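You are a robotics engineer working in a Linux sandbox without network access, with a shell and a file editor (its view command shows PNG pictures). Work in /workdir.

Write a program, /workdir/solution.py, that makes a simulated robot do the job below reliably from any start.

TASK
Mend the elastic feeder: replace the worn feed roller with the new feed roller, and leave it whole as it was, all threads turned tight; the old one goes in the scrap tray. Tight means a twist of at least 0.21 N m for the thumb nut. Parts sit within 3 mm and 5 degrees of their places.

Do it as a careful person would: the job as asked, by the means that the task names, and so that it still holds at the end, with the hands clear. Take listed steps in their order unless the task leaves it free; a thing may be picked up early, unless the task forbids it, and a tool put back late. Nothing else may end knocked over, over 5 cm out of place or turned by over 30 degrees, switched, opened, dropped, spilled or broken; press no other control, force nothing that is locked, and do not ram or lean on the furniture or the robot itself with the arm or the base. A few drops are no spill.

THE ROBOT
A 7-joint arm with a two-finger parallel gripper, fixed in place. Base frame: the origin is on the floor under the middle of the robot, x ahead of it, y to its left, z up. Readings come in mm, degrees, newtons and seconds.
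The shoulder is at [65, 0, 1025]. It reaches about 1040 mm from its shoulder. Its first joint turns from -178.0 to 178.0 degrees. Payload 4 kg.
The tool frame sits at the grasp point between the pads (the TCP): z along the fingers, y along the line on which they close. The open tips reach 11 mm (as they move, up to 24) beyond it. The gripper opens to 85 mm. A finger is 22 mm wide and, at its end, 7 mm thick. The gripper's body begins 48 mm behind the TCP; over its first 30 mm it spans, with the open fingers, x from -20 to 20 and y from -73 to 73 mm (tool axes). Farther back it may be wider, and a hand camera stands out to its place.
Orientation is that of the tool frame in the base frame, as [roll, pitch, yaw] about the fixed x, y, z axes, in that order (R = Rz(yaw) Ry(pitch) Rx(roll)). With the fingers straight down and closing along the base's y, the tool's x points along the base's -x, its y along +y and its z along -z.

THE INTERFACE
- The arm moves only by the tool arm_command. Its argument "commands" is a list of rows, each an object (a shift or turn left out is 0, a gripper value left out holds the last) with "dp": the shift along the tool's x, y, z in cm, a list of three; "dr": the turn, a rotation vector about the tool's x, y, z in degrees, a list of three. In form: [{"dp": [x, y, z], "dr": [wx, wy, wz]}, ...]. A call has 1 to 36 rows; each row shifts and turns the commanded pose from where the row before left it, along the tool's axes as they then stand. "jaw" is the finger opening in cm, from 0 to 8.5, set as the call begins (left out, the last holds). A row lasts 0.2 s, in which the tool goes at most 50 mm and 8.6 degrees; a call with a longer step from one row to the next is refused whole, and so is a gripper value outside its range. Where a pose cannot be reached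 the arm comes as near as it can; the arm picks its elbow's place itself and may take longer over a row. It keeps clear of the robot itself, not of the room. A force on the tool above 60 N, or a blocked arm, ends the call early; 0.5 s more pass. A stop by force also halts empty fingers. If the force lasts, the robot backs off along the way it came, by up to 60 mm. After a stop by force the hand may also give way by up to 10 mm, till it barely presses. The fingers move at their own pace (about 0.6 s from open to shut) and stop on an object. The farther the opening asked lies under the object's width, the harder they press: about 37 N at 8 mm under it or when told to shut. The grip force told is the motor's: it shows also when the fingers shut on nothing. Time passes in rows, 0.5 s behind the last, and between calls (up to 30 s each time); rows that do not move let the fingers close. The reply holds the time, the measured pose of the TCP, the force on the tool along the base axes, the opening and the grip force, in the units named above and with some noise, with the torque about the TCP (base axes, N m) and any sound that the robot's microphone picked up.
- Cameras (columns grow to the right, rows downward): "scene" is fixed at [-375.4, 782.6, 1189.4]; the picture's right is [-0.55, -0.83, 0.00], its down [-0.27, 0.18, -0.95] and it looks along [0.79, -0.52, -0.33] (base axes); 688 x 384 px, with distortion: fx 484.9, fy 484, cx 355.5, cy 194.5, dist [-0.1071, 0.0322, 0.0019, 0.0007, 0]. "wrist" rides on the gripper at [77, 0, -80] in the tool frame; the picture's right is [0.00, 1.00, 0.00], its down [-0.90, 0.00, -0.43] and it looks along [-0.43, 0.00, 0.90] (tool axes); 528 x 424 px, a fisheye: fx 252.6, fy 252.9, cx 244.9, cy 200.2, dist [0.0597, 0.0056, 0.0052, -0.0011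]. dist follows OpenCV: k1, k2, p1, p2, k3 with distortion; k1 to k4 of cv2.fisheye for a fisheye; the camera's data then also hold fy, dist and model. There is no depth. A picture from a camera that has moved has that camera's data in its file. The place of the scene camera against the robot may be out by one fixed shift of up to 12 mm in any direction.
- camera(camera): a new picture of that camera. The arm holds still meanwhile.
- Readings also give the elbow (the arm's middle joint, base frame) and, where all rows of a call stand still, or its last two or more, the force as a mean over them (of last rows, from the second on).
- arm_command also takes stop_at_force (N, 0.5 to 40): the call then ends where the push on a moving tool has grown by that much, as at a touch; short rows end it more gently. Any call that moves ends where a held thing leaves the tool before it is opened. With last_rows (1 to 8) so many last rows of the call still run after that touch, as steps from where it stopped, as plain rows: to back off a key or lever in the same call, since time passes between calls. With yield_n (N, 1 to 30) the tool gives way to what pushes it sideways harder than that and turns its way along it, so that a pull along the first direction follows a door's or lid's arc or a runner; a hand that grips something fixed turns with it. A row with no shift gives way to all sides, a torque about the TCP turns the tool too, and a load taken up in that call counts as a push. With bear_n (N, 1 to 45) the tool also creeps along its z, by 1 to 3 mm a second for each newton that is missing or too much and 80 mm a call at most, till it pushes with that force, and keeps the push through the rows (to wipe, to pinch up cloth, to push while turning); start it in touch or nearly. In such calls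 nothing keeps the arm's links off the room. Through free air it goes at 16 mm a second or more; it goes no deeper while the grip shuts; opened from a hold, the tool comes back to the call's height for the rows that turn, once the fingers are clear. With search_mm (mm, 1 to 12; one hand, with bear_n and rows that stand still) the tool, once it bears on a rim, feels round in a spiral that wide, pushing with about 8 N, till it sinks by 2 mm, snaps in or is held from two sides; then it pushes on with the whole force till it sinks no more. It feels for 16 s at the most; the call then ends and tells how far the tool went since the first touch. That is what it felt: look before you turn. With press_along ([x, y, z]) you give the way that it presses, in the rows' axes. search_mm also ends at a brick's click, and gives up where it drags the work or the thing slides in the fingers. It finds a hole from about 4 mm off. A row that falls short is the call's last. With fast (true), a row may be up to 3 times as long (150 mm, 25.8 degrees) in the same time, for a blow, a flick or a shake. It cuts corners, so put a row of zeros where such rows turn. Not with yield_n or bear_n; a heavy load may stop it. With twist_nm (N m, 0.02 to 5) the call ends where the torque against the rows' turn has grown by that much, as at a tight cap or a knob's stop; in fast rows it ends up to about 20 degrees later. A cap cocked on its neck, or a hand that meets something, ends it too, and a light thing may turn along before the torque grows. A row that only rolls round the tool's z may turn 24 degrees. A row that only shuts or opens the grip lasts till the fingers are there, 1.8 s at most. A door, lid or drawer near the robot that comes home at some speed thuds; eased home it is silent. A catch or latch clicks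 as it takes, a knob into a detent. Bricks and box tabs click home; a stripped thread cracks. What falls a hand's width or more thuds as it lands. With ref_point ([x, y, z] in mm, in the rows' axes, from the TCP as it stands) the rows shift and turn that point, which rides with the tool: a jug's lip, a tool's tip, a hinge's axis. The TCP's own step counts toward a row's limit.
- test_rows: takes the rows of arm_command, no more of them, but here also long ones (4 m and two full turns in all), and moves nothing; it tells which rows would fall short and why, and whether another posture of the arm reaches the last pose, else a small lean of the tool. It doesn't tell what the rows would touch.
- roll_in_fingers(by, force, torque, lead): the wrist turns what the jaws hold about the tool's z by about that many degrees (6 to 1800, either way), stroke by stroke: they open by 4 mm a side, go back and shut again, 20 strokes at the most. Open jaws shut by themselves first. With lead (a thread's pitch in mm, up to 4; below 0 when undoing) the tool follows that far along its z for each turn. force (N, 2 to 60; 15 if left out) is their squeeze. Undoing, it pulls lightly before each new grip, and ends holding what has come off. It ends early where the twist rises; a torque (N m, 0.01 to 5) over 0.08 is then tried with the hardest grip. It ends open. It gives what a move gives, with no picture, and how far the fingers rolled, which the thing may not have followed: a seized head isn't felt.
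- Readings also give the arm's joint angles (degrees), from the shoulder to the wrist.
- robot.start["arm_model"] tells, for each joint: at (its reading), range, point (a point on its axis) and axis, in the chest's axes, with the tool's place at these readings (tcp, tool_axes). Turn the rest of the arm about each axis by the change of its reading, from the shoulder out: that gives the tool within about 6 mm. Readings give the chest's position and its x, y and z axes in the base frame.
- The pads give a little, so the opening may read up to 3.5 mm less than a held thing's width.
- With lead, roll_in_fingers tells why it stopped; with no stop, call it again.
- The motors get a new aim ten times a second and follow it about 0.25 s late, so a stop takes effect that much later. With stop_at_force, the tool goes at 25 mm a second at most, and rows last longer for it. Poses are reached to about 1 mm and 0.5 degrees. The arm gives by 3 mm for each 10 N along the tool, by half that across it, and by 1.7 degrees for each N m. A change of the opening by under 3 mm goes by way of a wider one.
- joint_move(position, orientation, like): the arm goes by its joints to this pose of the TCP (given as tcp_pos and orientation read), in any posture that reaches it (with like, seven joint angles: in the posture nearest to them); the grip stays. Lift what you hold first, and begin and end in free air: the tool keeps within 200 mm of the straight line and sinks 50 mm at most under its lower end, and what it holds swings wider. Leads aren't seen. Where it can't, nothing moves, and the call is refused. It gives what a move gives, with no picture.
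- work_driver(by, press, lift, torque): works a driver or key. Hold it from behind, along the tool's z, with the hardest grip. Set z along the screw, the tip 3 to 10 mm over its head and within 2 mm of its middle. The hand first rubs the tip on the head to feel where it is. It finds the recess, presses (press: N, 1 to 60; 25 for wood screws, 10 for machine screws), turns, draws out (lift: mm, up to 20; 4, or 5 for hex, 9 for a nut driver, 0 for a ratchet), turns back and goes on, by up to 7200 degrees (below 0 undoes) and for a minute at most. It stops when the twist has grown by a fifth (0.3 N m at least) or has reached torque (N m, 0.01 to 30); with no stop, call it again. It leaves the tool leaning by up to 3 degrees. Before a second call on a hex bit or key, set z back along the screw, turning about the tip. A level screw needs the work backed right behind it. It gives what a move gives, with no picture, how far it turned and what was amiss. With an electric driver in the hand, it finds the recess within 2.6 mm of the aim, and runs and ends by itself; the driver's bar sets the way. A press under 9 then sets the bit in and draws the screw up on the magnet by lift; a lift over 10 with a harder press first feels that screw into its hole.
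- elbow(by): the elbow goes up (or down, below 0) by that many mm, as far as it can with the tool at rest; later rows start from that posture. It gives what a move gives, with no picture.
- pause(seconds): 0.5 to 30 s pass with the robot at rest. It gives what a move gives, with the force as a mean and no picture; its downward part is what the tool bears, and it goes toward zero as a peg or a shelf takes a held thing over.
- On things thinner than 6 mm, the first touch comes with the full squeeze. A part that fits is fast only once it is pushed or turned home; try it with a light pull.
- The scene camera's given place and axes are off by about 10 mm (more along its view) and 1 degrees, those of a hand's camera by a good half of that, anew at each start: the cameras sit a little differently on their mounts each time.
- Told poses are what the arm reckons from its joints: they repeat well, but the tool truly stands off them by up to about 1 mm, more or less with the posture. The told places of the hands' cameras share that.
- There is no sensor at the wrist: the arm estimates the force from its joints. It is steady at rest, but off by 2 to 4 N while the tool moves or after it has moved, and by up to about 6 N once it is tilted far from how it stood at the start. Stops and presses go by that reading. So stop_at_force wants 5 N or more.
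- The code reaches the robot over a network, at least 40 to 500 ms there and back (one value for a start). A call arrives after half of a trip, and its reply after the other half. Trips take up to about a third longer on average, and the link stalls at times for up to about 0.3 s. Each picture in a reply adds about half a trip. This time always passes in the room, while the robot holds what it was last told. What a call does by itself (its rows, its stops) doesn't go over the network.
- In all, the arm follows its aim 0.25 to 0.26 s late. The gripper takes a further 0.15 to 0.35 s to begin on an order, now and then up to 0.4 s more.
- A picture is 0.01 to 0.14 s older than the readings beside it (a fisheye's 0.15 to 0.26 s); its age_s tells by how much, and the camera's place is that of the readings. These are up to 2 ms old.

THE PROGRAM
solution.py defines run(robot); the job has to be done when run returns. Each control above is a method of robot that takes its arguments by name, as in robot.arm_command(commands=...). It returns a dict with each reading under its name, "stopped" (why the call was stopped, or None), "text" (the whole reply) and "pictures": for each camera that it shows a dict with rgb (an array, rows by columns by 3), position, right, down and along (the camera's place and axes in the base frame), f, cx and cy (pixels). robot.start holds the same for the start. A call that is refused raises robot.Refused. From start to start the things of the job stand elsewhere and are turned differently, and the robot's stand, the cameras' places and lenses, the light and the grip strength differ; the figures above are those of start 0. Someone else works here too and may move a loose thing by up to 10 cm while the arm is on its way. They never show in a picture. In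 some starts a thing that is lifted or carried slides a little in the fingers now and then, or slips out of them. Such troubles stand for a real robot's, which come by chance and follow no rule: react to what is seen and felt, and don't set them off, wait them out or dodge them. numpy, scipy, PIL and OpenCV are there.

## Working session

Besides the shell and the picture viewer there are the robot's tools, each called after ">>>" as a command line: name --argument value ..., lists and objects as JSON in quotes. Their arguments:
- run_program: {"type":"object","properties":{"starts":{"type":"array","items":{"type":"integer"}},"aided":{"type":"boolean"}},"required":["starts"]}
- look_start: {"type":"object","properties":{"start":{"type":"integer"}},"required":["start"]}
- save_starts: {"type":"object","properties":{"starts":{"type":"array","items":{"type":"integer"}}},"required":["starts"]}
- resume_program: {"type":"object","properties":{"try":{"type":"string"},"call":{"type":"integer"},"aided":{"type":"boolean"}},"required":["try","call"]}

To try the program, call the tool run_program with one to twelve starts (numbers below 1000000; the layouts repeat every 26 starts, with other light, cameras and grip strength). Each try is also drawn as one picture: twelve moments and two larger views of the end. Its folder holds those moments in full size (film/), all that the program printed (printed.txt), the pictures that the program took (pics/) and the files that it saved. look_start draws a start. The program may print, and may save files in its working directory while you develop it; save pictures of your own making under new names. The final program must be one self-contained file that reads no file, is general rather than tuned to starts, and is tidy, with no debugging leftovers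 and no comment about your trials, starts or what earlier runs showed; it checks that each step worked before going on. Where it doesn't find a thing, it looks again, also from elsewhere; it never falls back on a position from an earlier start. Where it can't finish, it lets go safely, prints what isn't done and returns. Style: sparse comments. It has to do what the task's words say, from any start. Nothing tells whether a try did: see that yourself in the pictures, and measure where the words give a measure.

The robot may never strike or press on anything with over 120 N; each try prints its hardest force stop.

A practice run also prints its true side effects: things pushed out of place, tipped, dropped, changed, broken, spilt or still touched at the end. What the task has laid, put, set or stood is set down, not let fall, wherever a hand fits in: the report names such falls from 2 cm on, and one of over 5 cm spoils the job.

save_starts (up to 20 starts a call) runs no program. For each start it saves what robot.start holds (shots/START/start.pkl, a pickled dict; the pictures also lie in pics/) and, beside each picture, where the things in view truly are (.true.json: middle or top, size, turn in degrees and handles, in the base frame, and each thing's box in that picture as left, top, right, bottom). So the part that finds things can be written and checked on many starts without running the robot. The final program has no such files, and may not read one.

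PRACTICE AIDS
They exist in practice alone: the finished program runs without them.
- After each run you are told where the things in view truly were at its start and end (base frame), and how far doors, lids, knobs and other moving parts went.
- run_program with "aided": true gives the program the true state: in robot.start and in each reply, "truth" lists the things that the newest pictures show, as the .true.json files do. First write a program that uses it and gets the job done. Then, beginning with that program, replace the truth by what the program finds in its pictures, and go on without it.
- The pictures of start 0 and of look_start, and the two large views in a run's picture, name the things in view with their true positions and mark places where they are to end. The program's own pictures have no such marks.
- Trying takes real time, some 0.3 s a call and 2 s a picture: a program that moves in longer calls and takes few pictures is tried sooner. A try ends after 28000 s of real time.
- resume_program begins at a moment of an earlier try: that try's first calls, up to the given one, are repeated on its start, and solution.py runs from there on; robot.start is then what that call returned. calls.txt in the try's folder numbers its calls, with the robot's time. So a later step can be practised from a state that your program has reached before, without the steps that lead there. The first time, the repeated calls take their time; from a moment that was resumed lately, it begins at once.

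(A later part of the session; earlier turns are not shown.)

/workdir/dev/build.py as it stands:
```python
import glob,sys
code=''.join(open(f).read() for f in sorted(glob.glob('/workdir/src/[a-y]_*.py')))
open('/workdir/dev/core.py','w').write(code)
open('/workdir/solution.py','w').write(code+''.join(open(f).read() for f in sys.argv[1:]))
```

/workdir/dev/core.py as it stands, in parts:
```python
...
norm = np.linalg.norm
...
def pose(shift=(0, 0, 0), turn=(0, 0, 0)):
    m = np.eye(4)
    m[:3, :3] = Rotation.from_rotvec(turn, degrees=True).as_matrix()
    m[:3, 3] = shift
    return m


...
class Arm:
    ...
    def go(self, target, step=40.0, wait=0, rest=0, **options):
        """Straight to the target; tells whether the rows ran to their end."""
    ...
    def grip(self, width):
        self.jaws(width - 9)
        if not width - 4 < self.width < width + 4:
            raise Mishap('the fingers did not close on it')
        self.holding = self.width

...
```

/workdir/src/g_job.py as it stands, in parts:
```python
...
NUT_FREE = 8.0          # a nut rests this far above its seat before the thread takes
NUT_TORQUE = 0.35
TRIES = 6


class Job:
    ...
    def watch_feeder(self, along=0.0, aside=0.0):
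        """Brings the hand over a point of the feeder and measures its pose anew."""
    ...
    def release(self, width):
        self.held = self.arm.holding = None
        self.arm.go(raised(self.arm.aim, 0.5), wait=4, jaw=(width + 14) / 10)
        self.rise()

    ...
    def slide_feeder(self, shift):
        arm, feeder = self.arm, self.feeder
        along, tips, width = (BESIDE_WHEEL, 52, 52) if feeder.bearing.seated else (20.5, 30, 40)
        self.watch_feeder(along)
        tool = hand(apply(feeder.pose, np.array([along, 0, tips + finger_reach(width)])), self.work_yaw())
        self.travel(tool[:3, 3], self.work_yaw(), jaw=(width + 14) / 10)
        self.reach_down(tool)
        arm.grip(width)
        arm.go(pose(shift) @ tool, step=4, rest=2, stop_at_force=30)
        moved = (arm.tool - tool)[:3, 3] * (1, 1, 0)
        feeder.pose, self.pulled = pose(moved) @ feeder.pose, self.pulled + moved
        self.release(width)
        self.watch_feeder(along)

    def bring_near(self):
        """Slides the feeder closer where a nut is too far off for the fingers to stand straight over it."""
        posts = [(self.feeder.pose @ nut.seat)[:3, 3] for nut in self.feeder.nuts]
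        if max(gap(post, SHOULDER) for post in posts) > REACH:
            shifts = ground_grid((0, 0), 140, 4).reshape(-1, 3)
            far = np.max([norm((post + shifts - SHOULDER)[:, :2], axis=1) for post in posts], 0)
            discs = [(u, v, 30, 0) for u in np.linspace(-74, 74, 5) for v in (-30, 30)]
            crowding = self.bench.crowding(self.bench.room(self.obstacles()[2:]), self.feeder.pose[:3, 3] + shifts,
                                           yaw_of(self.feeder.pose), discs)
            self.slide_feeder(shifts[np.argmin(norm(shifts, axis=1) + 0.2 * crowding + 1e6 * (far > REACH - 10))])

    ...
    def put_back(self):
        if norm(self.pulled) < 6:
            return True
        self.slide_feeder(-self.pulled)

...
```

```bash
cd /workdir; cut -c1-250 runs/013_start25/dbg.txt | head -120
```

```text
===== find the feeder, the new roller and the tray real 0
  1 2 prepare/jaws n=1 jaw=0.0 [464.1, 282.3, 1029.4] [180.0, 0.0, -180.0] F [0.5, -0.2, 0.1] w 0.0 j7 141   
     # mat_azimuth 20 
  2 10 find_feeder/survey/swing  [318.5, 306.0, 1024.7] [179.7, -14.0, 49.8] F [-0.1, 0.1, -1.1] w 0.0 j7 -2   
  3 11 survey/swing/move n=3 [318.5, 306.0, 1024.6] [179.7, -13.9, 49.8] F [-0.1, 0.2, -1.1] w 0.0 j7 -2   
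  4 pic find_feeder/survey/look
  5 13 find_feeder/survey/swing  [436.1, 135.1, 1024.8] [-180.0, -14.2, 19.6] F [0.9, 1.0, -0.4] w 0.0 j7 -1   
  6 14 survey/swing/move n=3 [436.0, 134.9, 1024.8] [179.9, -14.2, 19.7] F [0.8, 0.8, -0.5] w 0.0 j7 -1   
  7 pic find_feeder/survey/look
  8 17 find_feeder/survey/swing  [453.7, -70.8, 1025.0] [179.9, -13.7, -10.2] F [0.4, 0.6, 0.2] w 0.0 j7 -3   
  9 18 survey/swing/move n=3 [453.7, -70.9, 1025.1] [179.9, -13.7, -10.2] F [0.4, 0.9, 0.1] w 0.0 j7 -3   
 10 pic find_feeder/survey/look
     # sight_feeder q0.00 None 
     # sight_feeder q0.67 [543.7 501.  699.6] (7s)
 11 28 calibrate/close_views/move n=15 [543.9, 500.9, 1024.4] [178.3, -6.7, 59.6] F [0.3, -0.3, 0.1] w 0.0 j7 9   
 12 30 calibrate/close_views/move n=6 [522.9, 466.4, 929.2] [179.9, -0.1, 59.6] F [-0.6, 0.6, -0.2] w 0.0 j7 3   
 13 pic calibrate/close_views/look
 14 33 calibrate/close_views/move n=12 [541.3, 498.2, 866.6] [-180.0, -0.1, -15.4] F [-0.6, -0.7, -1.2] w 0.0 j7 -68   
 15 pic calibrate/close_views/look
 16 37 calibrate/close_views/move n=12 [465.5, 523.2, 892.3] [179.7, -0.2, 59.5] F [0.9, -0.9, -0.6] w 0.0 j7 -5   
 17 pic calibrate/close_views/look
 18 40 calibrate/close_views/move n=7 [590.4, 444.6, 892.1] [179.8, -0.2, 59.6] F [0.4, -0.3, -0.7] w 0.0 j7 12   
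 19 pic calibrate/close_views/look
 20 43 calibrate/close_views/move n=12 [541.5, 499.2, 867.1] [179.9, 0.2, 134.6] F [0.3, 0.3, -0.6] w 0.0 j7 78   
 21 pic calibrate/close_views/look
     # fit_mount q0.61 mount [ 82.7  -3.2 -79.7] feeder [542.3 505.  701.1] -119.4 true [542.0, 505.0, 754.0] err [ 0.3 -0.  -2.4] yaw -119.0/-119.4 tilt 0 
 22 47 prepare/calibrate/move n=11 [526.2, 476.8, 863.1] [-180.0, 0.1, 60.5] F [1.0, 0.2, -0.7] w 0.0 j7 3   
 23 48 prepare/calibrate/move n=3 [526.7, 477.3, 860.8] [-180.0, 0.1, 60.6] F [0.8, -0.5, -1.0] w 0.0 j7 3   
 24 pic prepare/calibrate/look
 25 54 prepare/calibrate n=34 sf=6 [526.7, 477.3, 808.9] [-180.0, 0.1, 60.6] F [0.9, 0.2, 0.3] w 0.0 j7 2 stopped in row 24: the force on the tool changed by as much as was asked; the commanded pose now lies on the row's line,  
 26 55 prepare/calibrate/move n=4 [526.8, 477.3, 864.2] [-180.0, 0.1, 60.6] F [0.8, 0.5, 0.4] w 0.0 j7 3   
     # fit_mount q0.61 mount [ 82.7  -3.2 -82.7] feeder [542.3 505.  704. ] -119.4 true [542.0, 505.0, 754.0] err [ 0.3 -0.   0.5] yaw -119.0/-119.4 tilt 0 
     # seek scrap tray q1.71 [576.5 259.8 704. ] true [580.0, 260.0, 720.0] err [-3.5 -0.2  0. ] yaw 96.0/-84.0 tilt 0 (8s)
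     # seek new feed roller q0.91 [483.8  97.8 704. ] true [484.0, 98.0, 719.0] err [-0.2 -0.2  0. ] yaw -49.0/-0.0 tilt 0 
===== near real 68
 27 66 vantages/travel/move n=3 [526.8, 477.1, 845.7] [-180.0, 0.1, 60.6] F [-0.2, -0.2, -0.5] w 0.0 j7 3   
 28 pic vantages/look/look
     # track True q0.66 [542.6 504.7 704. ] -119.3 true [542.0, 505.0, 754.0] err [ 0.6 -0.3  0.5] yaw -119.0/-119.3 tilt 0 
 29 67 slide_feeder/travel/move n=3 jaw=6.6 [527.5, 476.6, 846.3] [-180.0, 0.1, 60.6] F [-0.2, 0.0, -0.4] w 66.2 j7 3   
 30 71 bring_near/slide_feeder/reach_down n=14 sf=10 [527.3, 477.0, 775.8] [-180.0, 0.1, 60.6] F [0.7, 0.0, -0.4] w 66.2 j7 2   
 31 72 slide_feeder/grip/jaws n=1 jaw=4.3 [526.8, 477.2, 775.8] [-179.9, 0.1, 60.6] F [-0.8, 0.8, -0.7] w 51.8 j7 2   
 32 78 bring_near/slide_feeder n=24 sf=30 [497.4, 407.3, 778.5] [180.0, -1.5, 61.0] F [6.2, 16.3, -1.7] w 51.8 j7 -2   
 33 81 bring_near/slide_feeder/release n=5 jaw=6.6 [495.1, 396.9, 776.9] [179.8, -0.1, 60.6] F [-0.2, 0.2, -0.4] w 66.2 j7 -2   
 34 82 slide_feeder/release/rise n=2 [494.4, 396.0, 846.0] [179.8, -0.1, 60.5] F [0.1, 0.0, -1.4] w 66.2 j7 -0   
 35 83 vantages/travel/move n=3 [496.9, 407.0, 845.3] [179.8, 0.0, 60.6] F [0.6, -0.1, -0.8] w 66.2 j7 -0   
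 36 pic vantages/look/look
     # track True q0.67 [517. 443. 704.] -118.8 true [517.0, 443.0, 754.0] err [-0.  -0.   0.5] yaw -119.0/-118.8 tilt 0 (4s)
===== put the feeder back in its place real 131
 37 88 vantages/travel/move n=3 [501.1, 414.3, 845.2] [179.8, 0.0, 61.1] F [0.2, 0.5, 0.0] w 66.2 j7 0   
 38 pic vantages/look/look
     # track True q0.63 [517.  442.7 704. ] -118.8 true [517.0, 443.0, 754.0] err [-0.  -0.3  0.5] yaw -119.0/-118.8 tilt 0 
 39 90 slide_feeder/travel/move n=3 jaw=6.6 [501.1, 414.4, 845.4] [179.8, -0.1, 61.1] F [0.2, 0.2, 0.2] w 66.2 j7 0   
 40 93 put_back/slide_feeder/reach_down n=14 sf=10 [501.5, 414.8, 775.1] [179.8, 0.0, 61.1] F [-0.1, -1.8, -1.0] w 66.2 j7 -1   
 41 94 slide_feeder/grip/jaws n=1 jaw=4.3 [501.5, 414.8, 775.2] [179.9, -0.1, 61.1] F [0.7, -1.6, 0.4] w 51.8 j7 -1   
 42 97 put_back/slide_feeder n=21 sf=30 [511.3, 432.7, 772.9] [179.9, 2.1, 61.1] F [0.9, 1.1, -0.7] w 51.8 j7 1 stopped in row 10: the force on the tool changed by as much as was asked; the commanded pose now lies on the row's line,  
 43 99 put_back/slide_feeder/release n=5 jaw=6.6 [511.4, 432.5, 772.8] [179.9, 2.2, 61.1] F [0.4, -1.3, -1.0] w 67.0 j7 1   
 44 101 slide_feeder/release/rise n=2 [513.1, 434.2, 841.0] [179.9, 2.2, 61.1] F [-0.9, 0.4, -1.2] w 67.0 j7 3   
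 45 103 vantages/travel/move n=3 [513.8, 433.5, 842.2] [179.9, 2.1, 61.1] F [-0.1, 0.7, -1.7] w 67.0 j7 3   
 46 104 vantages/travel/move n=3 [511.2, 433.0, 845.8] [180.0, 0.3, 61.1] F [0.4, 0.9, -0.9] w 67.0 j7 2   
 47 pic vantages/look/look
     # track True q0.67 [523.  454.2 704. ] -118.9 true [523.0, 455.0, 754.0] err [ 0.  -0.8  0.5] yaw -119.0/-118.9 tilt 0 (4s)
 48 109 vantages/travel/move n=3 [507.4, 426.7, 845.9] [180.0, 0.2, 61.1] F [0.1, 0.4, -1.0] w 67.0 j7 2   
 49 pic vantages/look/look
     # track True q0.68 [523.  453.9 704. ] -118.9 true [523.0, 455.0, 754.0] err [ 0.  -1.1  0.5] yaw -119.0/-118.9 tilt 0 
 50 111 slide_feeder/travel/move n=3 jaw=6.6 [508.3, 426.3, 845.8] [180.0, 0.3, 61.1] F [0.5, -0.3, -0.8] w 67.0 j7 2   
 51 114 put_back/slide_feeder/reach_down n=14 sf=10 [507.4, 426.2, 775.6] [180.0, -0.1, 61.2] F [0.0, -0.5, -0.3] w 67.0 j7 0   
 52 116 slide_feeder/grip/jaws n=1 jaw=4.3 [507.4, 426.0, 775.9] [180.0, -0.1, 61.2] F [-0.5, -1.5, -0.4] w 51.8 j7 0   
 53 119 put_back/slide_feeder n=16 sf=30 [525.6, 463.6, 772.6] [179.8, 1.6, 60.8] F [-8.0, -21.2, 1.6] w 51.8 j7 3   
 54 122 put_back/slide_feeder/release n=5 jaw=6.6 [527.5, 477.2, 776.3] [-180.0, 0.2, 61.3] F [-0.1, -0.6, -0.6] w 65.5 j7 3   
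 55 123 slide_feeder/release/rise n=2 [527.6, 477.5, 846.0] [-179.9, 0.1, 61.2] F [0.6, -0.3, -1.5] w 65.5 j7 5   
 56 124 vantages/travel/move n=3 [526.2, 463.6, 846.5] [-180.0, 0.1, 61.2] F [-0.1, -0.7, -1.7] w 65.5 j7 5   
 57 pic vantages/look/look
     # track True q0.65 [535.6 481.2 704. ] -119.3 true [535.0, 482.0, 754.0] err [ 0.6 -0.8  0.5] yaw -119.0/-119.3 tilt 0 (3s)
 58 129 vantages/travel/move n=3 [520.5, 453.2, 846.1] [180.0, 0.1, 60.7] F [-0.3, 0.5, -0.8] w 65.5 j7 4   
 59 pic vantages/look/look
     # track True q0.65 [535.6 481.  704. ] -119.3 true [535.0, 482.0, 754.0] err [ 0.6 -1.   0.5] yaw -119.0/-119.3 tilt 0 
 60 131 vantages/travel/move n=3 [520.5, 453.2, 845.8] [180.0, 0.1, 60.7] F [-0.4, 0.6, -0.6] w 65.5 j7 4   
 61 pic vantages/look/look
     # track True q0.65 [535.7 481.  704. ] -119.3 true [535.0, 482.0, 754.0] err [ 0.7 -1.   0.5] yaw -119.0/-119.3 tilt 0 
 62 132 slide_feeder/travel/move n=3 jaw=6.6 [520.5, 453.2, 845.8] [180.0, 0.1, 60.7] F [-0.1, 0.7, -0.3] w 65.5 j7 4   
 63 136 put_back/slide_feeder/reach_down n=14 sf=10 [520.5, 453.0, 775.0] [180.0, 0.2, 60.7] F [0.0, -0.5, 0.9] w 65.5 j7 2   
 64 137 slide_feeder/grip/jaws n=1 jaw=4.3 [520.0, 453.5, 775.5] [-179.9, 0.2, 60.8] F [-1.2, -0.2, 0.3] w 51.8 j7 2   
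 65 139 put_back/slide_feeder n=6 sf=30 [520.4, 454.2, 775.7] [-179.9, 1.7, 60.7] F [-11.1, -20.2, 6.8] w 51.8 j7 3   
 66 142 put_back/slide_feeder/release n=5 jaw=6.6 [521.8, 467.0, 775.8] [179.9, 0.2, 60.7] F [0.0, -0.4, -1.1] w 67.0 j7 3   
 67 143 slide_feeder/release/rise n=2 [522.0, 466.7, 846.1] [179.8, -0.2, 60.7] F [0.2, -0.5, -1.7] w 67.0 j7 4   
 68 144 vantages/travel/move n=3 [521.1, 454.3, 845.3] [179.8, -0.1, 60.7] F [0.7, 0.3, -1.0] w 67.0 j7 4   
 69 pic vantages/look/look
     # track True q0.64 [535.4 481.2 704. ] -119.3 true [535.0, 482.0, 754.0] err [ 0.4 -0.8  0.5] yaw -119.0/-119.3 tilt 0 
 70 145 vantages/travel/move n=3 [520.7, 453.6, 845.2] [179.8, -0.1, 60.7] F [1.2, 0.4, -0.7] w 67.0 j7 4   
 71 147 vantages/travel/move n=3 [520.0, 453.0, 846.0] [-179.7, -0.1, 60.7] F [0.5, 0.0, -0.6] w 67.0 j7 4   
 72 pic vantages/look/look
     # track True q0.65 [535.6 481.2 704. ] -119.3 true [535.0, 482.0, 754.0] err [ 0.6 -0.8  0.5] yaw -119.0/-119.3 tilt 0 
 73 148 slide_feeder/travel/move n=3 jaw=6.6 [520.0, 452.9, 846.1] [-179.7, -0.1, 60.7] F [0.5, -0.1, -0.8] w 67.0 j7 4   
 74 152 put_back/slide_feeder/reach_down n=14 sf=10 [519.2, 453.1, 776.2] [-179.7, -0.1, 60.7] F [0.3, 1.0, 0.2] w 67.0 j7 3   
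 75 153 slide_feeder/grip/jaws n=1 jaw=4.3 [519.5, 452.9, 776.5] [-179.7, -0.1, 60.7] F [0.6, 0.1, -0.3] w 51.8 j7 3   
 76 155 put_back/slide_feeder n=6 sf=30 [519.9, 453.5, 776.1] [-179.9, 1.4, 60.7] F [-7.6, -19.2, 6.7] w 51.8 j7 3   
 77 157 put_back/slide_feeder/release n=5 jaw=6.6 [520.5, 466.4, 776.5] [-179.8, 0.2, 60.7] F [-0.6, -0.2, -1.5] w 67.0 j7 3   
 78 158 slide_feeder/release/rise n=2 [521.3, 465.8, 846.5] [-179.8, 0.0, 60.7] F [0.1, 1.1, -1.0] w 67.0 j7 5   
 79 160 vantages/travel/move n=3 [519.6, 452.7, 845.9] [-179.8, 0.1, 60.7] F [-0.1, 0.3, -1.2] w 67.0 j7 5   
 80 pic vantages/look/look
     # track True q0.64 [535.5 481.2 704. ] -119.3 true [535.0, 482.0, 754.0] err [ 0.5 -0.8  0.5] yaw -119.0/-119.3 tilt 0 
 81 161 vantages/travel/move n=3 [519.6, 452.7, 845.7] [-179.8, 0.1, 60.7] F [-0.4, 0.2, -1.0] w 67.0 j7 5   
 82 pic vantages/look/look
     # track True q0.65 [535.6 481.2 704. ] -119.3 true [535.0, 482.0, 754.0] err [ 0.6 -0.8  0.5] yaw -119.0/-119.3 tilt 0 
 83 163 slide_feeder/travel/move n=3 jaw=6.6 [519.6, 452.7, 845.7] [-179.8, 0.1, 60.7] F [-0.4, 0.0, -0.8] w 67.0 j7 5   
 84 166 put_back/slide_feeder/reach_down n=14 sf=10 [519.3, 452.8, 775.5] [-179.8, 0.2, 60.7] F [0.4, -0.7, -0.2] w 67.0 j7 4   
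 85 167 slide_feeder/grip/jaws n=1 jaw=4.3 [519.4, 452.6, 775.6] [-179.8, 0.1, 60.7] F [0.0, -0.6, -0.2] w 51.8 j7 4   
 86 169 put_back/slide_feeder n=6 sf=30 [519.8, 453.2, 775.7] [-179.9, 1.5, 60.7] F [-8.0, -18.8, 6.4] w 51.8 j7 4   
 87 172 put_back/slide_feeder/release n=5 jaw=6.6 [520.7, 464.9, 776.0] [-179.5, 0.3, 60.6] F [1.4, -0.1, -1.3] w 67.0 j7 4   
 88 173 slide_feeder/release/rise n=2 [521.0, 465.4, 846.0] [-179.5, 0.1, 60.7] F [-0.7, -0.2, -0.8] w 67.0 j7 5   
 89 174 vantages/travel/move n=3 [519.3, 453.3, 845.3] [-179.5, 0.2, 60.7] F [0.0, 0.0, -0.3] w 67.0 j7 5   
 90 pic vantages/look/look
     # track True q0.66 [535.4 481.2 704. ] -119.2 true [535.0, 482.0, 754.0] err [ 0.4 -0.8  0.5] yaw -119.0/-119.2 tilt 0 
 91 176 vantages/travel/move n=3 [519.2, 453.3, 845.0] [-179.5, 0.2, 60.7] F [0.0, 0.0, -0.5] w 67.0 j7 5   
 92 177 vantages/travel/move n=3 [520.2, 452.6, 846.6] [179.9, -0.2, 60.7] F [0.4, 0.4, -0.9] w 67.0 j7 5   
 93 pic vantages/look/look
     # track True q0.67 [535.7 481.2 704. ] -119.2 true [535.0, 482.0, 754.0] err [ 0.7 -0.8  0.5] yaw -119.0/-119.2 tilt 0 
 94 179 slide_feeder/travel/move n=3 jaw=6.6 [520.2, 452.6, 846.5] [179.9, -0.2, 60.7] F [0.3, 0.7, -0.9] w 67.0 j7 5   
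 95 182 put_back/slide_feeder/reach_down n=14 sf=10 [520.5, 452.8, 775.7] [179.9, -0.1, 60.7] F [-0.7, 0.4, -0.8] w 67.0 j7 4   
 96 184 slide_feeder/grip/jaws n=1 jaw=4.3 [520.1, 453.2, 776.5] [179.9, -0.2, 60.7] F [-2.0, 0.1, 0.4] w 51.8 j7 4   
```

```bash
cd /workdir; python - <<'E'
p='src/g_job.py'; s=open(p).read()
old=s[s.index("        arm.grip(width)\n        arm.go(pose(shift) @ tool"):s.index("    def bring_near")]
new='''        arm.grip(width)
        before = feeder.pose
        arm.go(pose(shift * (1 + DRAG / norm(shift))) @ tool, step=4, rest=2, stop_at_force=40)
        moved = pose((arm.tool - tool)[:3, 3] * (1, 1, 0))
        feeder.pose = moved @ before
        arm.go(moved @ tool, step=4)
        self.release(width)
        self.watch_feeder(along)
        self.pulled += (feeder.pose - before)[:3, 3]

'''
s=s.replace(old,new)
s=s.replace("NUT_TORQUE = 0.35\n","NUT_TORQUE = 0.35\nDRAG = 20.0             # how far the feeder lags behind the aim when it is slid\n")
s=s.replace("if norm(self.pulled) < 6:","if norm(self.pulled) < 12:")
open(p,'w').write(s)
E
python dev/build.py dev/harness.py
```

```text
(no output)
```

>>> run_program --starts '[1,25,30,34,38,43,45,31]' --aided true

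```text
start 1: the program ran to its end; ended at 1039 s after 391 calls; force stops 0; side effects: none; picture: runs/014_start1/film.png
truly, at the start (base frame, mm): elastic feeder base middle [486.0, -494.0, 754.0], turned 167.0 degrees; feed roller middle [78.0, -538.0, 719.0], turned -39.0 degrees; pinch roller middle [466.0, -490.0, 735.0], turned 167.0 degrees; bearing plate middle [486.0, -494.0, 758.0], turned 167.0 degrees; top plate middle [486.0, -494.0, 781.0], turned 167.0 degrees; hand wheel middle [506.0, -499.0, 794.0], turned 167.0 degrees; thumb nut middle [562.0, -512.0, 792.0], turned 167.0 degrees; thumb nut middle [410.0, -476.0, 792.0], turned 167.0 degrees; worn feed roller middle [506.0, -499.0, 735.0], turned 167.0 degrees; scrap top [282.0, -581.0, 708.0], turned 5.0 degrees
truly, at the end (base frame, mm): elastic feeder base middle [481.0, -497.0, 754.0], turned 167.0 degrees; feed roller middle [500.0, -501.0, 735.0], turned -24.0 degrees; pinch roller middle [461.0, -492.0, 735.0], turned 167.0 degrees; bearing plate middle [481.0, -497.0, 758.0], turned 167.0 degrees; top plate middle [481.0, -497.0, 781.0], turned 166.0 degrees; hand wheel middle [500.0, -501.0, 794.0], turned 165.0 degrees; thumb nut middle [556.0, -515.0, 792.0], turned -112.0 degrees; thumb nut middle [405.0, -478.0, 792.0], turned -134.0 degrees; worn feed roller middle [281.0, -579.0, 723.0], turned 111.0 degrees; scrap top [282.0, -581.0, 708.0], turned 5.0 degrees; scrap tray middle [282.0, -581.0, 720.0], turned 5.0 degrees; iron plug middle [790.0, -520.0, 725.0], turned 0.0 degrees; poly mailer middle [530.0, -848.0, 734.0], its own corners [[323.0, -972.0, 733.0], [723.0, -991.0, 735.0], [737.0, -724.0, 733.0], [337.0, -705.0, 733.0]], 100%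 lying open; banded mailer bundle middle [530.0, -850.0, 718.0], turned -4.0 degrees
top plate: the fingers did not close on it; trying again
The feeder is mended.

start 25: the program ran to its end; ended at 1210 s after 474 calls; force stops 0; side effects: none; picture: runs/014_start25/film.png
truly, at the start (base frame, mm): elastic feeder base middle [542.0, 505.0, 754.0], turned -119.0 degrees; feed roller middle [484.0, 98.0, 719.0], turned -49.0 degrees; pinch roller middle [532.0, 488.0, 735.0], turned -119.0 degrees; bearing plate middle [542.0, 505.0, 758.0], turned -119.0 degrees; gear middle [552.0, 523.0, 768.0], turned -119.0 degrees; top plate middle [542.0, 505.0, 781.0], turned -119.0 degrees; hand wheel middle [552.0, 523.0, 794.0], turned -119.0 degrees; thumb nut middle [580.0, 573.0, 792.0], turned -119.0 degrees; thumb nut middle [504.0, 437.0, 792.0], turned -119.0 degrees; worn feed roller middle [552.0, 523.0, 735.0], turned -119.0 degrees; scrap top [580.0, 260.0, 708.0], turned 96.0 degrees; scrap tray middle [580.0, 260.0, 720.0], turned 96.0 degrees
truly, at the end (base frame, mm): elastic feeder base middle [540.0, 494.0, 754.0], turned -119.0 degrees; feed roller middle [550.0, 512.0, 735.0], turned 119.0 degrees; pinch roller middle [530.0, 476.0, 735.0], turned -118.0 degrees; bearing plate middle [540.0, 493.0, 758.0], turned -119.0 degrees; gear middle [550.0, 512.0, 768.0], turned -119.0 degrees; gear middle [530.0, 476.0, 768.0], turned -111.0 degrees; top plate middle [541.0, 494.0, 781.0], turned -119.0 degrees; hand wheel middle [550.0, 511.0, 794.0], turned -88.0 degrees; thumb nut middle [578.0, 562.0, 792.0], turned -59.0 degrees; thumb nut middle [503.0, 425.0, 792.0], turned -103.0 degrees; worn feed roller middle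 [581.0, 260.0, 723.0], turned -153.0 degrees; scrap top [580.0, 260.0, 708.0], turned 96.0 degrees; scrap tray middle [580.0, 260.0, 720.0], turned 96.0 degrees; iron plug middle [570.0, 740.0, 725.0], turned 90.0 degrees; poly mailer middle [898.0, 480.0, 734.0], its own corners [[1022.0, 274.0, 733.0], [1040.0, 673.0, 735.0], [773.0, 687.0, 733.0], [755.0, 287.0, 733.0]], 100% lying open; banded mailer bundle middle [900.0, 480.0, 718.0], turned 86.0 degrees
top plate: there is no free place for it; trying again
gear: it slipped from the fingers; trying again
bearing plate: there is no free place for it; trying again
top plate: something is in the way of the fingers; trying again
The feeder is mended.

start 30: the program ran to its end; ended at 1026 s after 370 calls; force stops 0; side effects: none; picture: runs/014_start30/film.png
truly, at the start (base frame, mm): elastic feeder base middle [500.0, 381.0, 754.0], turned -26.0 degrees; feed roller middle [670.0, 276.0, 719.0], turned 15.0 degrees; pinch roller middle [518.0, 372.0, 735.0], turned -26.0 degrees; bearing plate middle [500.0, 381.0, 758.0], turned -26.0 degrees; top plate middle [500.0, 381.0, 781.0], turned -26.0 degrees; hand wheel middle [481.0, 390.0, 794.0], turned -26.0 degrees; thumb nut middle [430.0, 415.0, 792.0], turned -26.0 degrees; thumb nut middle [570.0, 347.0, 792.0], turned -26.0 degrees; worn feed roller middle [481.0, 390.0, 735.0], turned -26.0 degrees; scrap top [757.0, 177.0, 708.0], turned -45.0 degrees; iron plug middle [233.0, 643.0, 725.0], turned 135.0 degrees
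truly, at the end (base frame, mm): elastic feeder base middle [500.0, 381.0, 754.0], turned -26.0 degrees; feed roller middle [481.0, 390.0, 735.0], turned -3.0 degrees; pinch roller middle [518.0, 372.0, 735.0], turned -26.0 degrees; bearing plate middle [500.0, 382.0, 758.0], turned -26.0 degrees; top plate middle [499.0, 381.0, 781.0], turned -26.0 degrees; hand wheel middle [482.0, 390.0, 794.0], turned -160.0 degrees; thumb nut middle [430.0, 415.0, 792.0], turned -68.0 degrees; thumb nut middle [570.0, 347.0, 792.0], turned -69.0 degrees; worn feed roller middle [757.0, 176.0, 723.0], turned 104.0 degrees; scrap top [757.0, 177.0, 708.0], turned -45.0 degrees; poly mailer middle [649.0, 692.0, 734.0], its own corners [[883.0, 633.0, 733.0], [614.0, 929.0, 735.0], [415.0, 750.0, 733.0], [685.0, 454.0, 733.0]], 100% lying open; iron plug middle [233.0, 643.0, 725.0], turned 135.0 degrees; banded mailer bundle middle [651.0, 693.0, 718.0], turned 131.0 degrees; scrap tray middle [757.0, 177.0, 720.0], turned -45.0 degrees
hand wheel: the fingers did not close on it; trying again
The feeder is mended.

start 34: the program ran to its end; ended at 1112 s after 403 calls; force stops 0; side effects: none; picture: runs/014_start34/film.png
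truly, at the start (base frame, mm): elastic feeder base middle [491.0, -149.0, 754.0], turned -157.0 degrees; feed roller middle [313.0, -113.0, 719.0], turned -152.0 degrees; pinch roller middle [473.0, -157.0, 735.0], turned -157.0 degrees; bearing plate middle [491.0, -149.0, 758.0], turned -157.0 degrees; top plate middle [491.0, -149.0, 781.0], turned -157.0 degrees; hand wheel middle [510.0, -141.0, 794.0], turned -157.0 degrees; thumb nut middle [563.0, -118.0, 792.0], turned -157.0 degrees; thumb nut middle [420.0, -180.0, 792.0], turned -157.0 degrees; worn feed roller middle [510.0, -141.0, 735.0], turned -157.0 degrees; scrap top [318.0, -332.0, 708.0], turned -135.0 degrees
truly, at the end (base frame, mm): elastic feeder base middle [491.0, -149.0, 754.0], turned -157.0 degrees; feed roller middle [510.0, -141.0, 735.0], turned -76.0 degrees; pinch roller middle [473.0, -157.0, 735.0], turned -157.0 degrees; bearing plate middle [492.0, -149.0, 758.0], turned -156.0 degrees; top plate middle [492.0, -149.0, 781.0], turned -156.0 degrees; hand wheel middle [511.0, -141.0, 794.0], turned -156.0 degrees; thumb nut middle [563.0, -119.0, 792.0], turned -127.0 degrees; thumb nut middle [420.0, -180.0, 792.0], turned -170.0 degrees; worn feed roller middle [319.0, -333.0, 723.0], turned 128.0 degrees; scrap top [318.0, -332.0, 708.0], turned -135.0 degrees; scrap tray middle [318.0, -332.0, 720.0], turned -135.0 degrees; poly mailer middle [833.0, -225.0, 734.0], its own corners [[775.0, -459.0, 733.0], [1070.0, -190.0, 735.0], [891.0, 9.0, 733.0], [596.0, -260.0, 733.0]], 100% lying open; banded mailer bundle middle [834.0, -226.0, 718.0], turned 41.0 degrees
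top plate: it does not go on; trying again
The feeder is mended.

start 38: the program ran to its end; ended at 2260 s after 413 calls; force stops 0; side effects: none; picture: runs/014_start38/film.png
truly, at the start (base frame, mm): elastic feeder base middle [697.0, 228.0, 754.0], turned -84.0 degrees; feed roller middle [720.0, 22.0, 719.0], turned -40.0 degrees; pinch roller middle [700.0, 208.0, 735.0], turned -84.0 degrees; bearing plate middle [697.0, 228.0, 758.0], turned -84.0 degrees; gear middle [695.0, 249.0, 768.0], turned -84.0 degrees; gear middle [700.0, 208.0, 768.0], turned -76.0 degrees; top plate middle [697.0, 228.0, 781.0], turned -84.0 degrees; hand wheel middle [695.0, 249.0, 794.0], turned -84.0 degrees; thumb nut middle [689.0, 306.0, 792.0], turned -84.0 degrees; thumb nut middle [706.0, 151.0, 792.0], turned -84.0 degrees; worn feed roller middle [695.0, 249.0, 735.0], turned -84.0 degrees; scrap top [710.0, -160.0, 708.0], turned -90.0 degrees
truly, at the end (base frame, mm): elastic feeder base middle [697.0, 228.0, 754.0], turned -84.0 degrees; feed roller middle [695.0, 248.0, 735.0], turned 70.0 degrees; pinch roller middle [700.0, 207.0, 735.0], turned -84.0 degrees; bearing plate middle [698.0, 228.0, 758.0], turned -83.0 degrees; gear middle [695.0, 248.0, 768.0], turned -84.0 degrees; gear middle [700.0, 208.0, 768.0], turned -76.0 degrees; top plate middle [698.0, 229.0, 781.0], turned -84.0 degrees; hand wheel middle [717.0, -47.0, 713.0], turned -91.0 degrees; thumb nut middle [576.0, -152.0, 711.0], turned -24.0 degrees; thumb nut middle [706.0, 150.0, 792.0], turned -3.0 degrees; worn feed roller middle [712.0, -159.0, 723.0], turned 166.0 degrees; scrap top [710.0, -160.0, 708.0], turned -90.0 degrees; poly mailer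 middle [998.0, 280.0, 734.0], its own corners [[1122.0, 73.0, 733.0], [1141.0, 473.0, 735.0], [874.0, 487.0, 733.0], [855.0, 87.0, 733.0]], 100% lying open; scrap tray middle [710.0, -160.0, 720.0], turned -90.0 degrees; banded mailer bundle middle [1000.0, 280.0, 718.0], turned 86.0 degrees
hand wheel: it slipped from the fingers; trying again
thumb nut: it slipped from the fingers; trying again
thumb nut: it slipped from the fingers; trying again
Stopped: the thumb nut cannot be brought to its place. Not done: fit the thumb nut; fit the thumb nut; fit the hand wheel; put the feeder back in its place

start 43: the program ran to its end; ended at 1137 s after 371 calls; force stops 0; side effects: none; picture: runs/014_start43/film.png
truly, at the start (base frame, mm): elastic feeder base middle [434.0, 247.0, 754.0], turned -101.0 degrees; feed roller middle [278.0, 255.0, 719.0], turned 154.0 degrees; pinch roller middle [430.0, 227.0, 735.0], turned -101.0 degrees; bearing plate middle [434.0, 247.0, 758.0], turned -101.0 degrees; top plate middle [434.0, 247.0, 781.0], turned -101.0 degrees; hand wheel middle [438.0, 267.0, 794.0], turned -101.0 degrees; thumb nut middle [450.0, 324.0, 792.0], turned -101.0 degrees; thumb nut middle [419.0, 171.0, 792.0], turned -101.0 degrees; worn feed roller middle [438.0, 267.0, 735.0], turned -101.0 degrees; scrap top [349.0, 31.0, 708.0], turned -141.0 degrees; scrap tray middle [349.0, 31.0, 720.0], turned -141.0 degrees
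truly, at the end (base frame, mm): elastic feeder base middle [434.0, 247.0, 754.0], turned -102.0 degrees; feed roller middle [438.0, 268.0, 735.0], turned -179.0 degrees; pinch roller middle [430.0, 227.0, 735.0], turned -102.0 degrees; bearing plate middle [435.0, 247.0, 758.0], turned -102.0 degrees; top plate middle [435.0, 247.0, 781.0], turned 79.0 degrees; hand wheel middle [438.0, 268.0, 794.0], turned -96.0 degrees; thumb nut middle [450.0, 323.0, 792.0], turned -51.0 degrees; thumb nut middle [418.0, 171.0, 792.0], turned -33.0 degrees; worn feed roller middle [348.0, 30.0, 723.0], turned -114.0 degrees; scrap top [349.0, 31.0, 708.0], turned -141.0 degrees; scrap tray middle [349.0, 31.0, 720.0], turned -141.0 degrees; poly mailer middle [698.0, 430.0, 734.0], its own corners [[822.0, 224.0, 733.0], [841.0, 623.0, 735.0], [573.0, 637.0, 733.0], [555.0, 237.0, 733.0]], 100% lying open; banded mailer bundle middle [700.0, 430.0, 718.0], turned 86.0 degrees
top plate: it slipped from the fingers; trying again
new feed roller: the fingers did not close on it; trying again
bearing plate: it slipped from the fingers; trying again
The feeder is mended.

start 45: the program ran to its end; ended at 1053 s after 379 calls; force stops 0; side effects: none; picture: runs/014_start45/film.png
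truly, at the start (base frame, mm): elastic feeder base middle [442.0, -484.0, 754.0], turned -73.0 degrees; feed roller middle [310.0, -515.0, 719.0], turned 98.0 degrees; pinch roller middle [449.0, -503.0, 735.0], turned -73.0 degrees; bearing plate middle [442.0, -484.0, 758.0], turned -73.0 degrees; gear middle [436.0, -464.0, 768.0], turned -73.0 degrees; gear middle [449.0, -503.0, 768.0], turned -65.0 degrees; top plate middle [442.0, -484.0, 781.0], turned -73.0 degrees; hand wheel middle [436.0, -464.0, 794.0], turned -73.0 degrees; thumb nut middle [419.0, -409.0, 792.0], turned -73.0 degrees; thumb nut middle [466.0, -558.0, 792.0], turned -73.0 degrees; worn feed roller middle [436.0, -464.0, 735.0], turned -73.0 degrees; scrap top [269.0, -713.0, 708.0], turned -8.0 degrees; scrap tray middle [269.0, -713.0, 720.0], turned -8.0 degrees
truly, at the end (base frame, mm): elastic feeder base middle [442.0, -484.0, 754.0], turned -73.0 degrees; feed roller middle [437.0, -465.0, 735.0], turned 89.0 degrees; pinch roller middle [448.0, -503.0, 735.0], turned -73.0 degrees; bearing plate middle [442.0, -484.0, 758.0], turned -73.0 degrees; gear middle [436.0, -464.0, 768.0], turned -71.0 degrees; gear middle [449.0, -503.0, 768.0], turned -125.0 degrees; top plate middle [443.0, -483.0, 781.0], turned -73.0 degrees; hand wheel middle [437.0, -464.0, 794.0], turned -72.0 degrees; thumb nut middle [419.0, -409.0, 792.0], turned -24.0 degrees; thumb nut middle [466.0, -558.0, 792.0], turned -44.0 degrees; worn feed roller middle [275.0, -714.0, 723.0], turned 2.0 degrees; scrap top [269.0, -713.0, 708.0], turned -8.0 degrees; poly mailer middle [698.0, -320.0, 734.0], its own corners [[823.0, -526.0, 733.0], [841.0, -127.0, 735.0], [574.0, -113.0, 733.0], [555.0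, -513.0, 733.0]], 100% lying open; banded mailer bundle middle [700.0, -320.0, 718.0], turned 86.0 degrees; scrap tray middle [269.0, -713.0, 720.0], turned -8.0 degrees
gear: the fingers did not close on it; trying again
The feeder is mended.

start 31: the program ran to its end; ended at 927 s after 353 calls; force stops 0; side effects: none; picture: runs/014_start31/film.png
truly, at the start (base frame, mm): elastic feeder base middle [522.0, -109.0, 754.0], turned -100.0 degrees; feed roller middle [243.0, -239.0, 719.0], turned 159.0 degrees; pinch roller middle [519.0, -129.0, 735.0], turned -100.0 degrees; bearing plate middle [522.0, -109.0, 758.0], turned -100.0 degrees; top plate middle [522.0, -109.0, 781.0], turned -100.0 degrees; hand wheel middle [526.0, -89.0, 794.0], turned -100.0 degrees; thumb nut middle [536.0, -32.0, 792.0], turned -100.0 degrees; thumb nut middle [509.0, -186.0, 792.0], turned -100.0 degrees; worn feed roller middle [526.0, -89.0, 735.0], turned -100.0 degrees; scrap top [318.0, -332.0, 708.0], turned -135.0 degrees; poly mailer middle [833.0, -225.0, 734.0], its own corners [[775.0, -459.0, 733.0], [1070.0, -190.0, 735.0], [891.0, 9.0, 733.0], [596.0, -260.0, 733.0]], 100% lying open; banded mailer bundle middle [834.0, -226.0, 718.0], turned 41.0 degrees; scrap tray middle [318.0, -332.0, 720.0], turned -135.0 degrees
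truly, at the end (base frame, mm): elastic feeder base middle [522.0, -109.0, 754.0], turned -100.0 degrees; feed roller middle [526.0, -89.0, 735.0], turned 80.0 degrees; pinch roller middle [519.0, -129.0, 735.0], turned -100.0 degrees; bearing plate middle [522.0, -109.0, 758.0], turned -100.0 degrees; top plate middle [523.0, -109.0, 781.0], turned -100.0 degrees; hand wheel middle [526.0, -89.0, 794.0], turned -100.0 degrees; thumb nut middle [535.0, -32.0, 792.0], turned -143.0 degrees; thumb nut middle [509.0, -186.0, 792.0], turned -157.0 degrees; worn feed roller middle [318.0, -332.0, 723.0], turned -22.0 degrees; scrap top [318.0, -332.0, 708.0], turned -135.0 degrees; scrap tray middle [318.0, -332.0, 720.0], turned -135.0 degrees; poly mailer middle [833.0, -225.0, 734.0], its own corners [[775.0, -459.0, 733.0], [1070.0, -190.0, 735.0], [891.0, 9.0, 733.0], [596.0, -260.0, 733.0]], 100% lying open; banded mailer bundle middle [834.0, -226.0, 718.0], turned 41.0 degrees; iron plug middle [785.0, 191.0, 725.0], turned 45.0 degrees
The feeder is mended.
```

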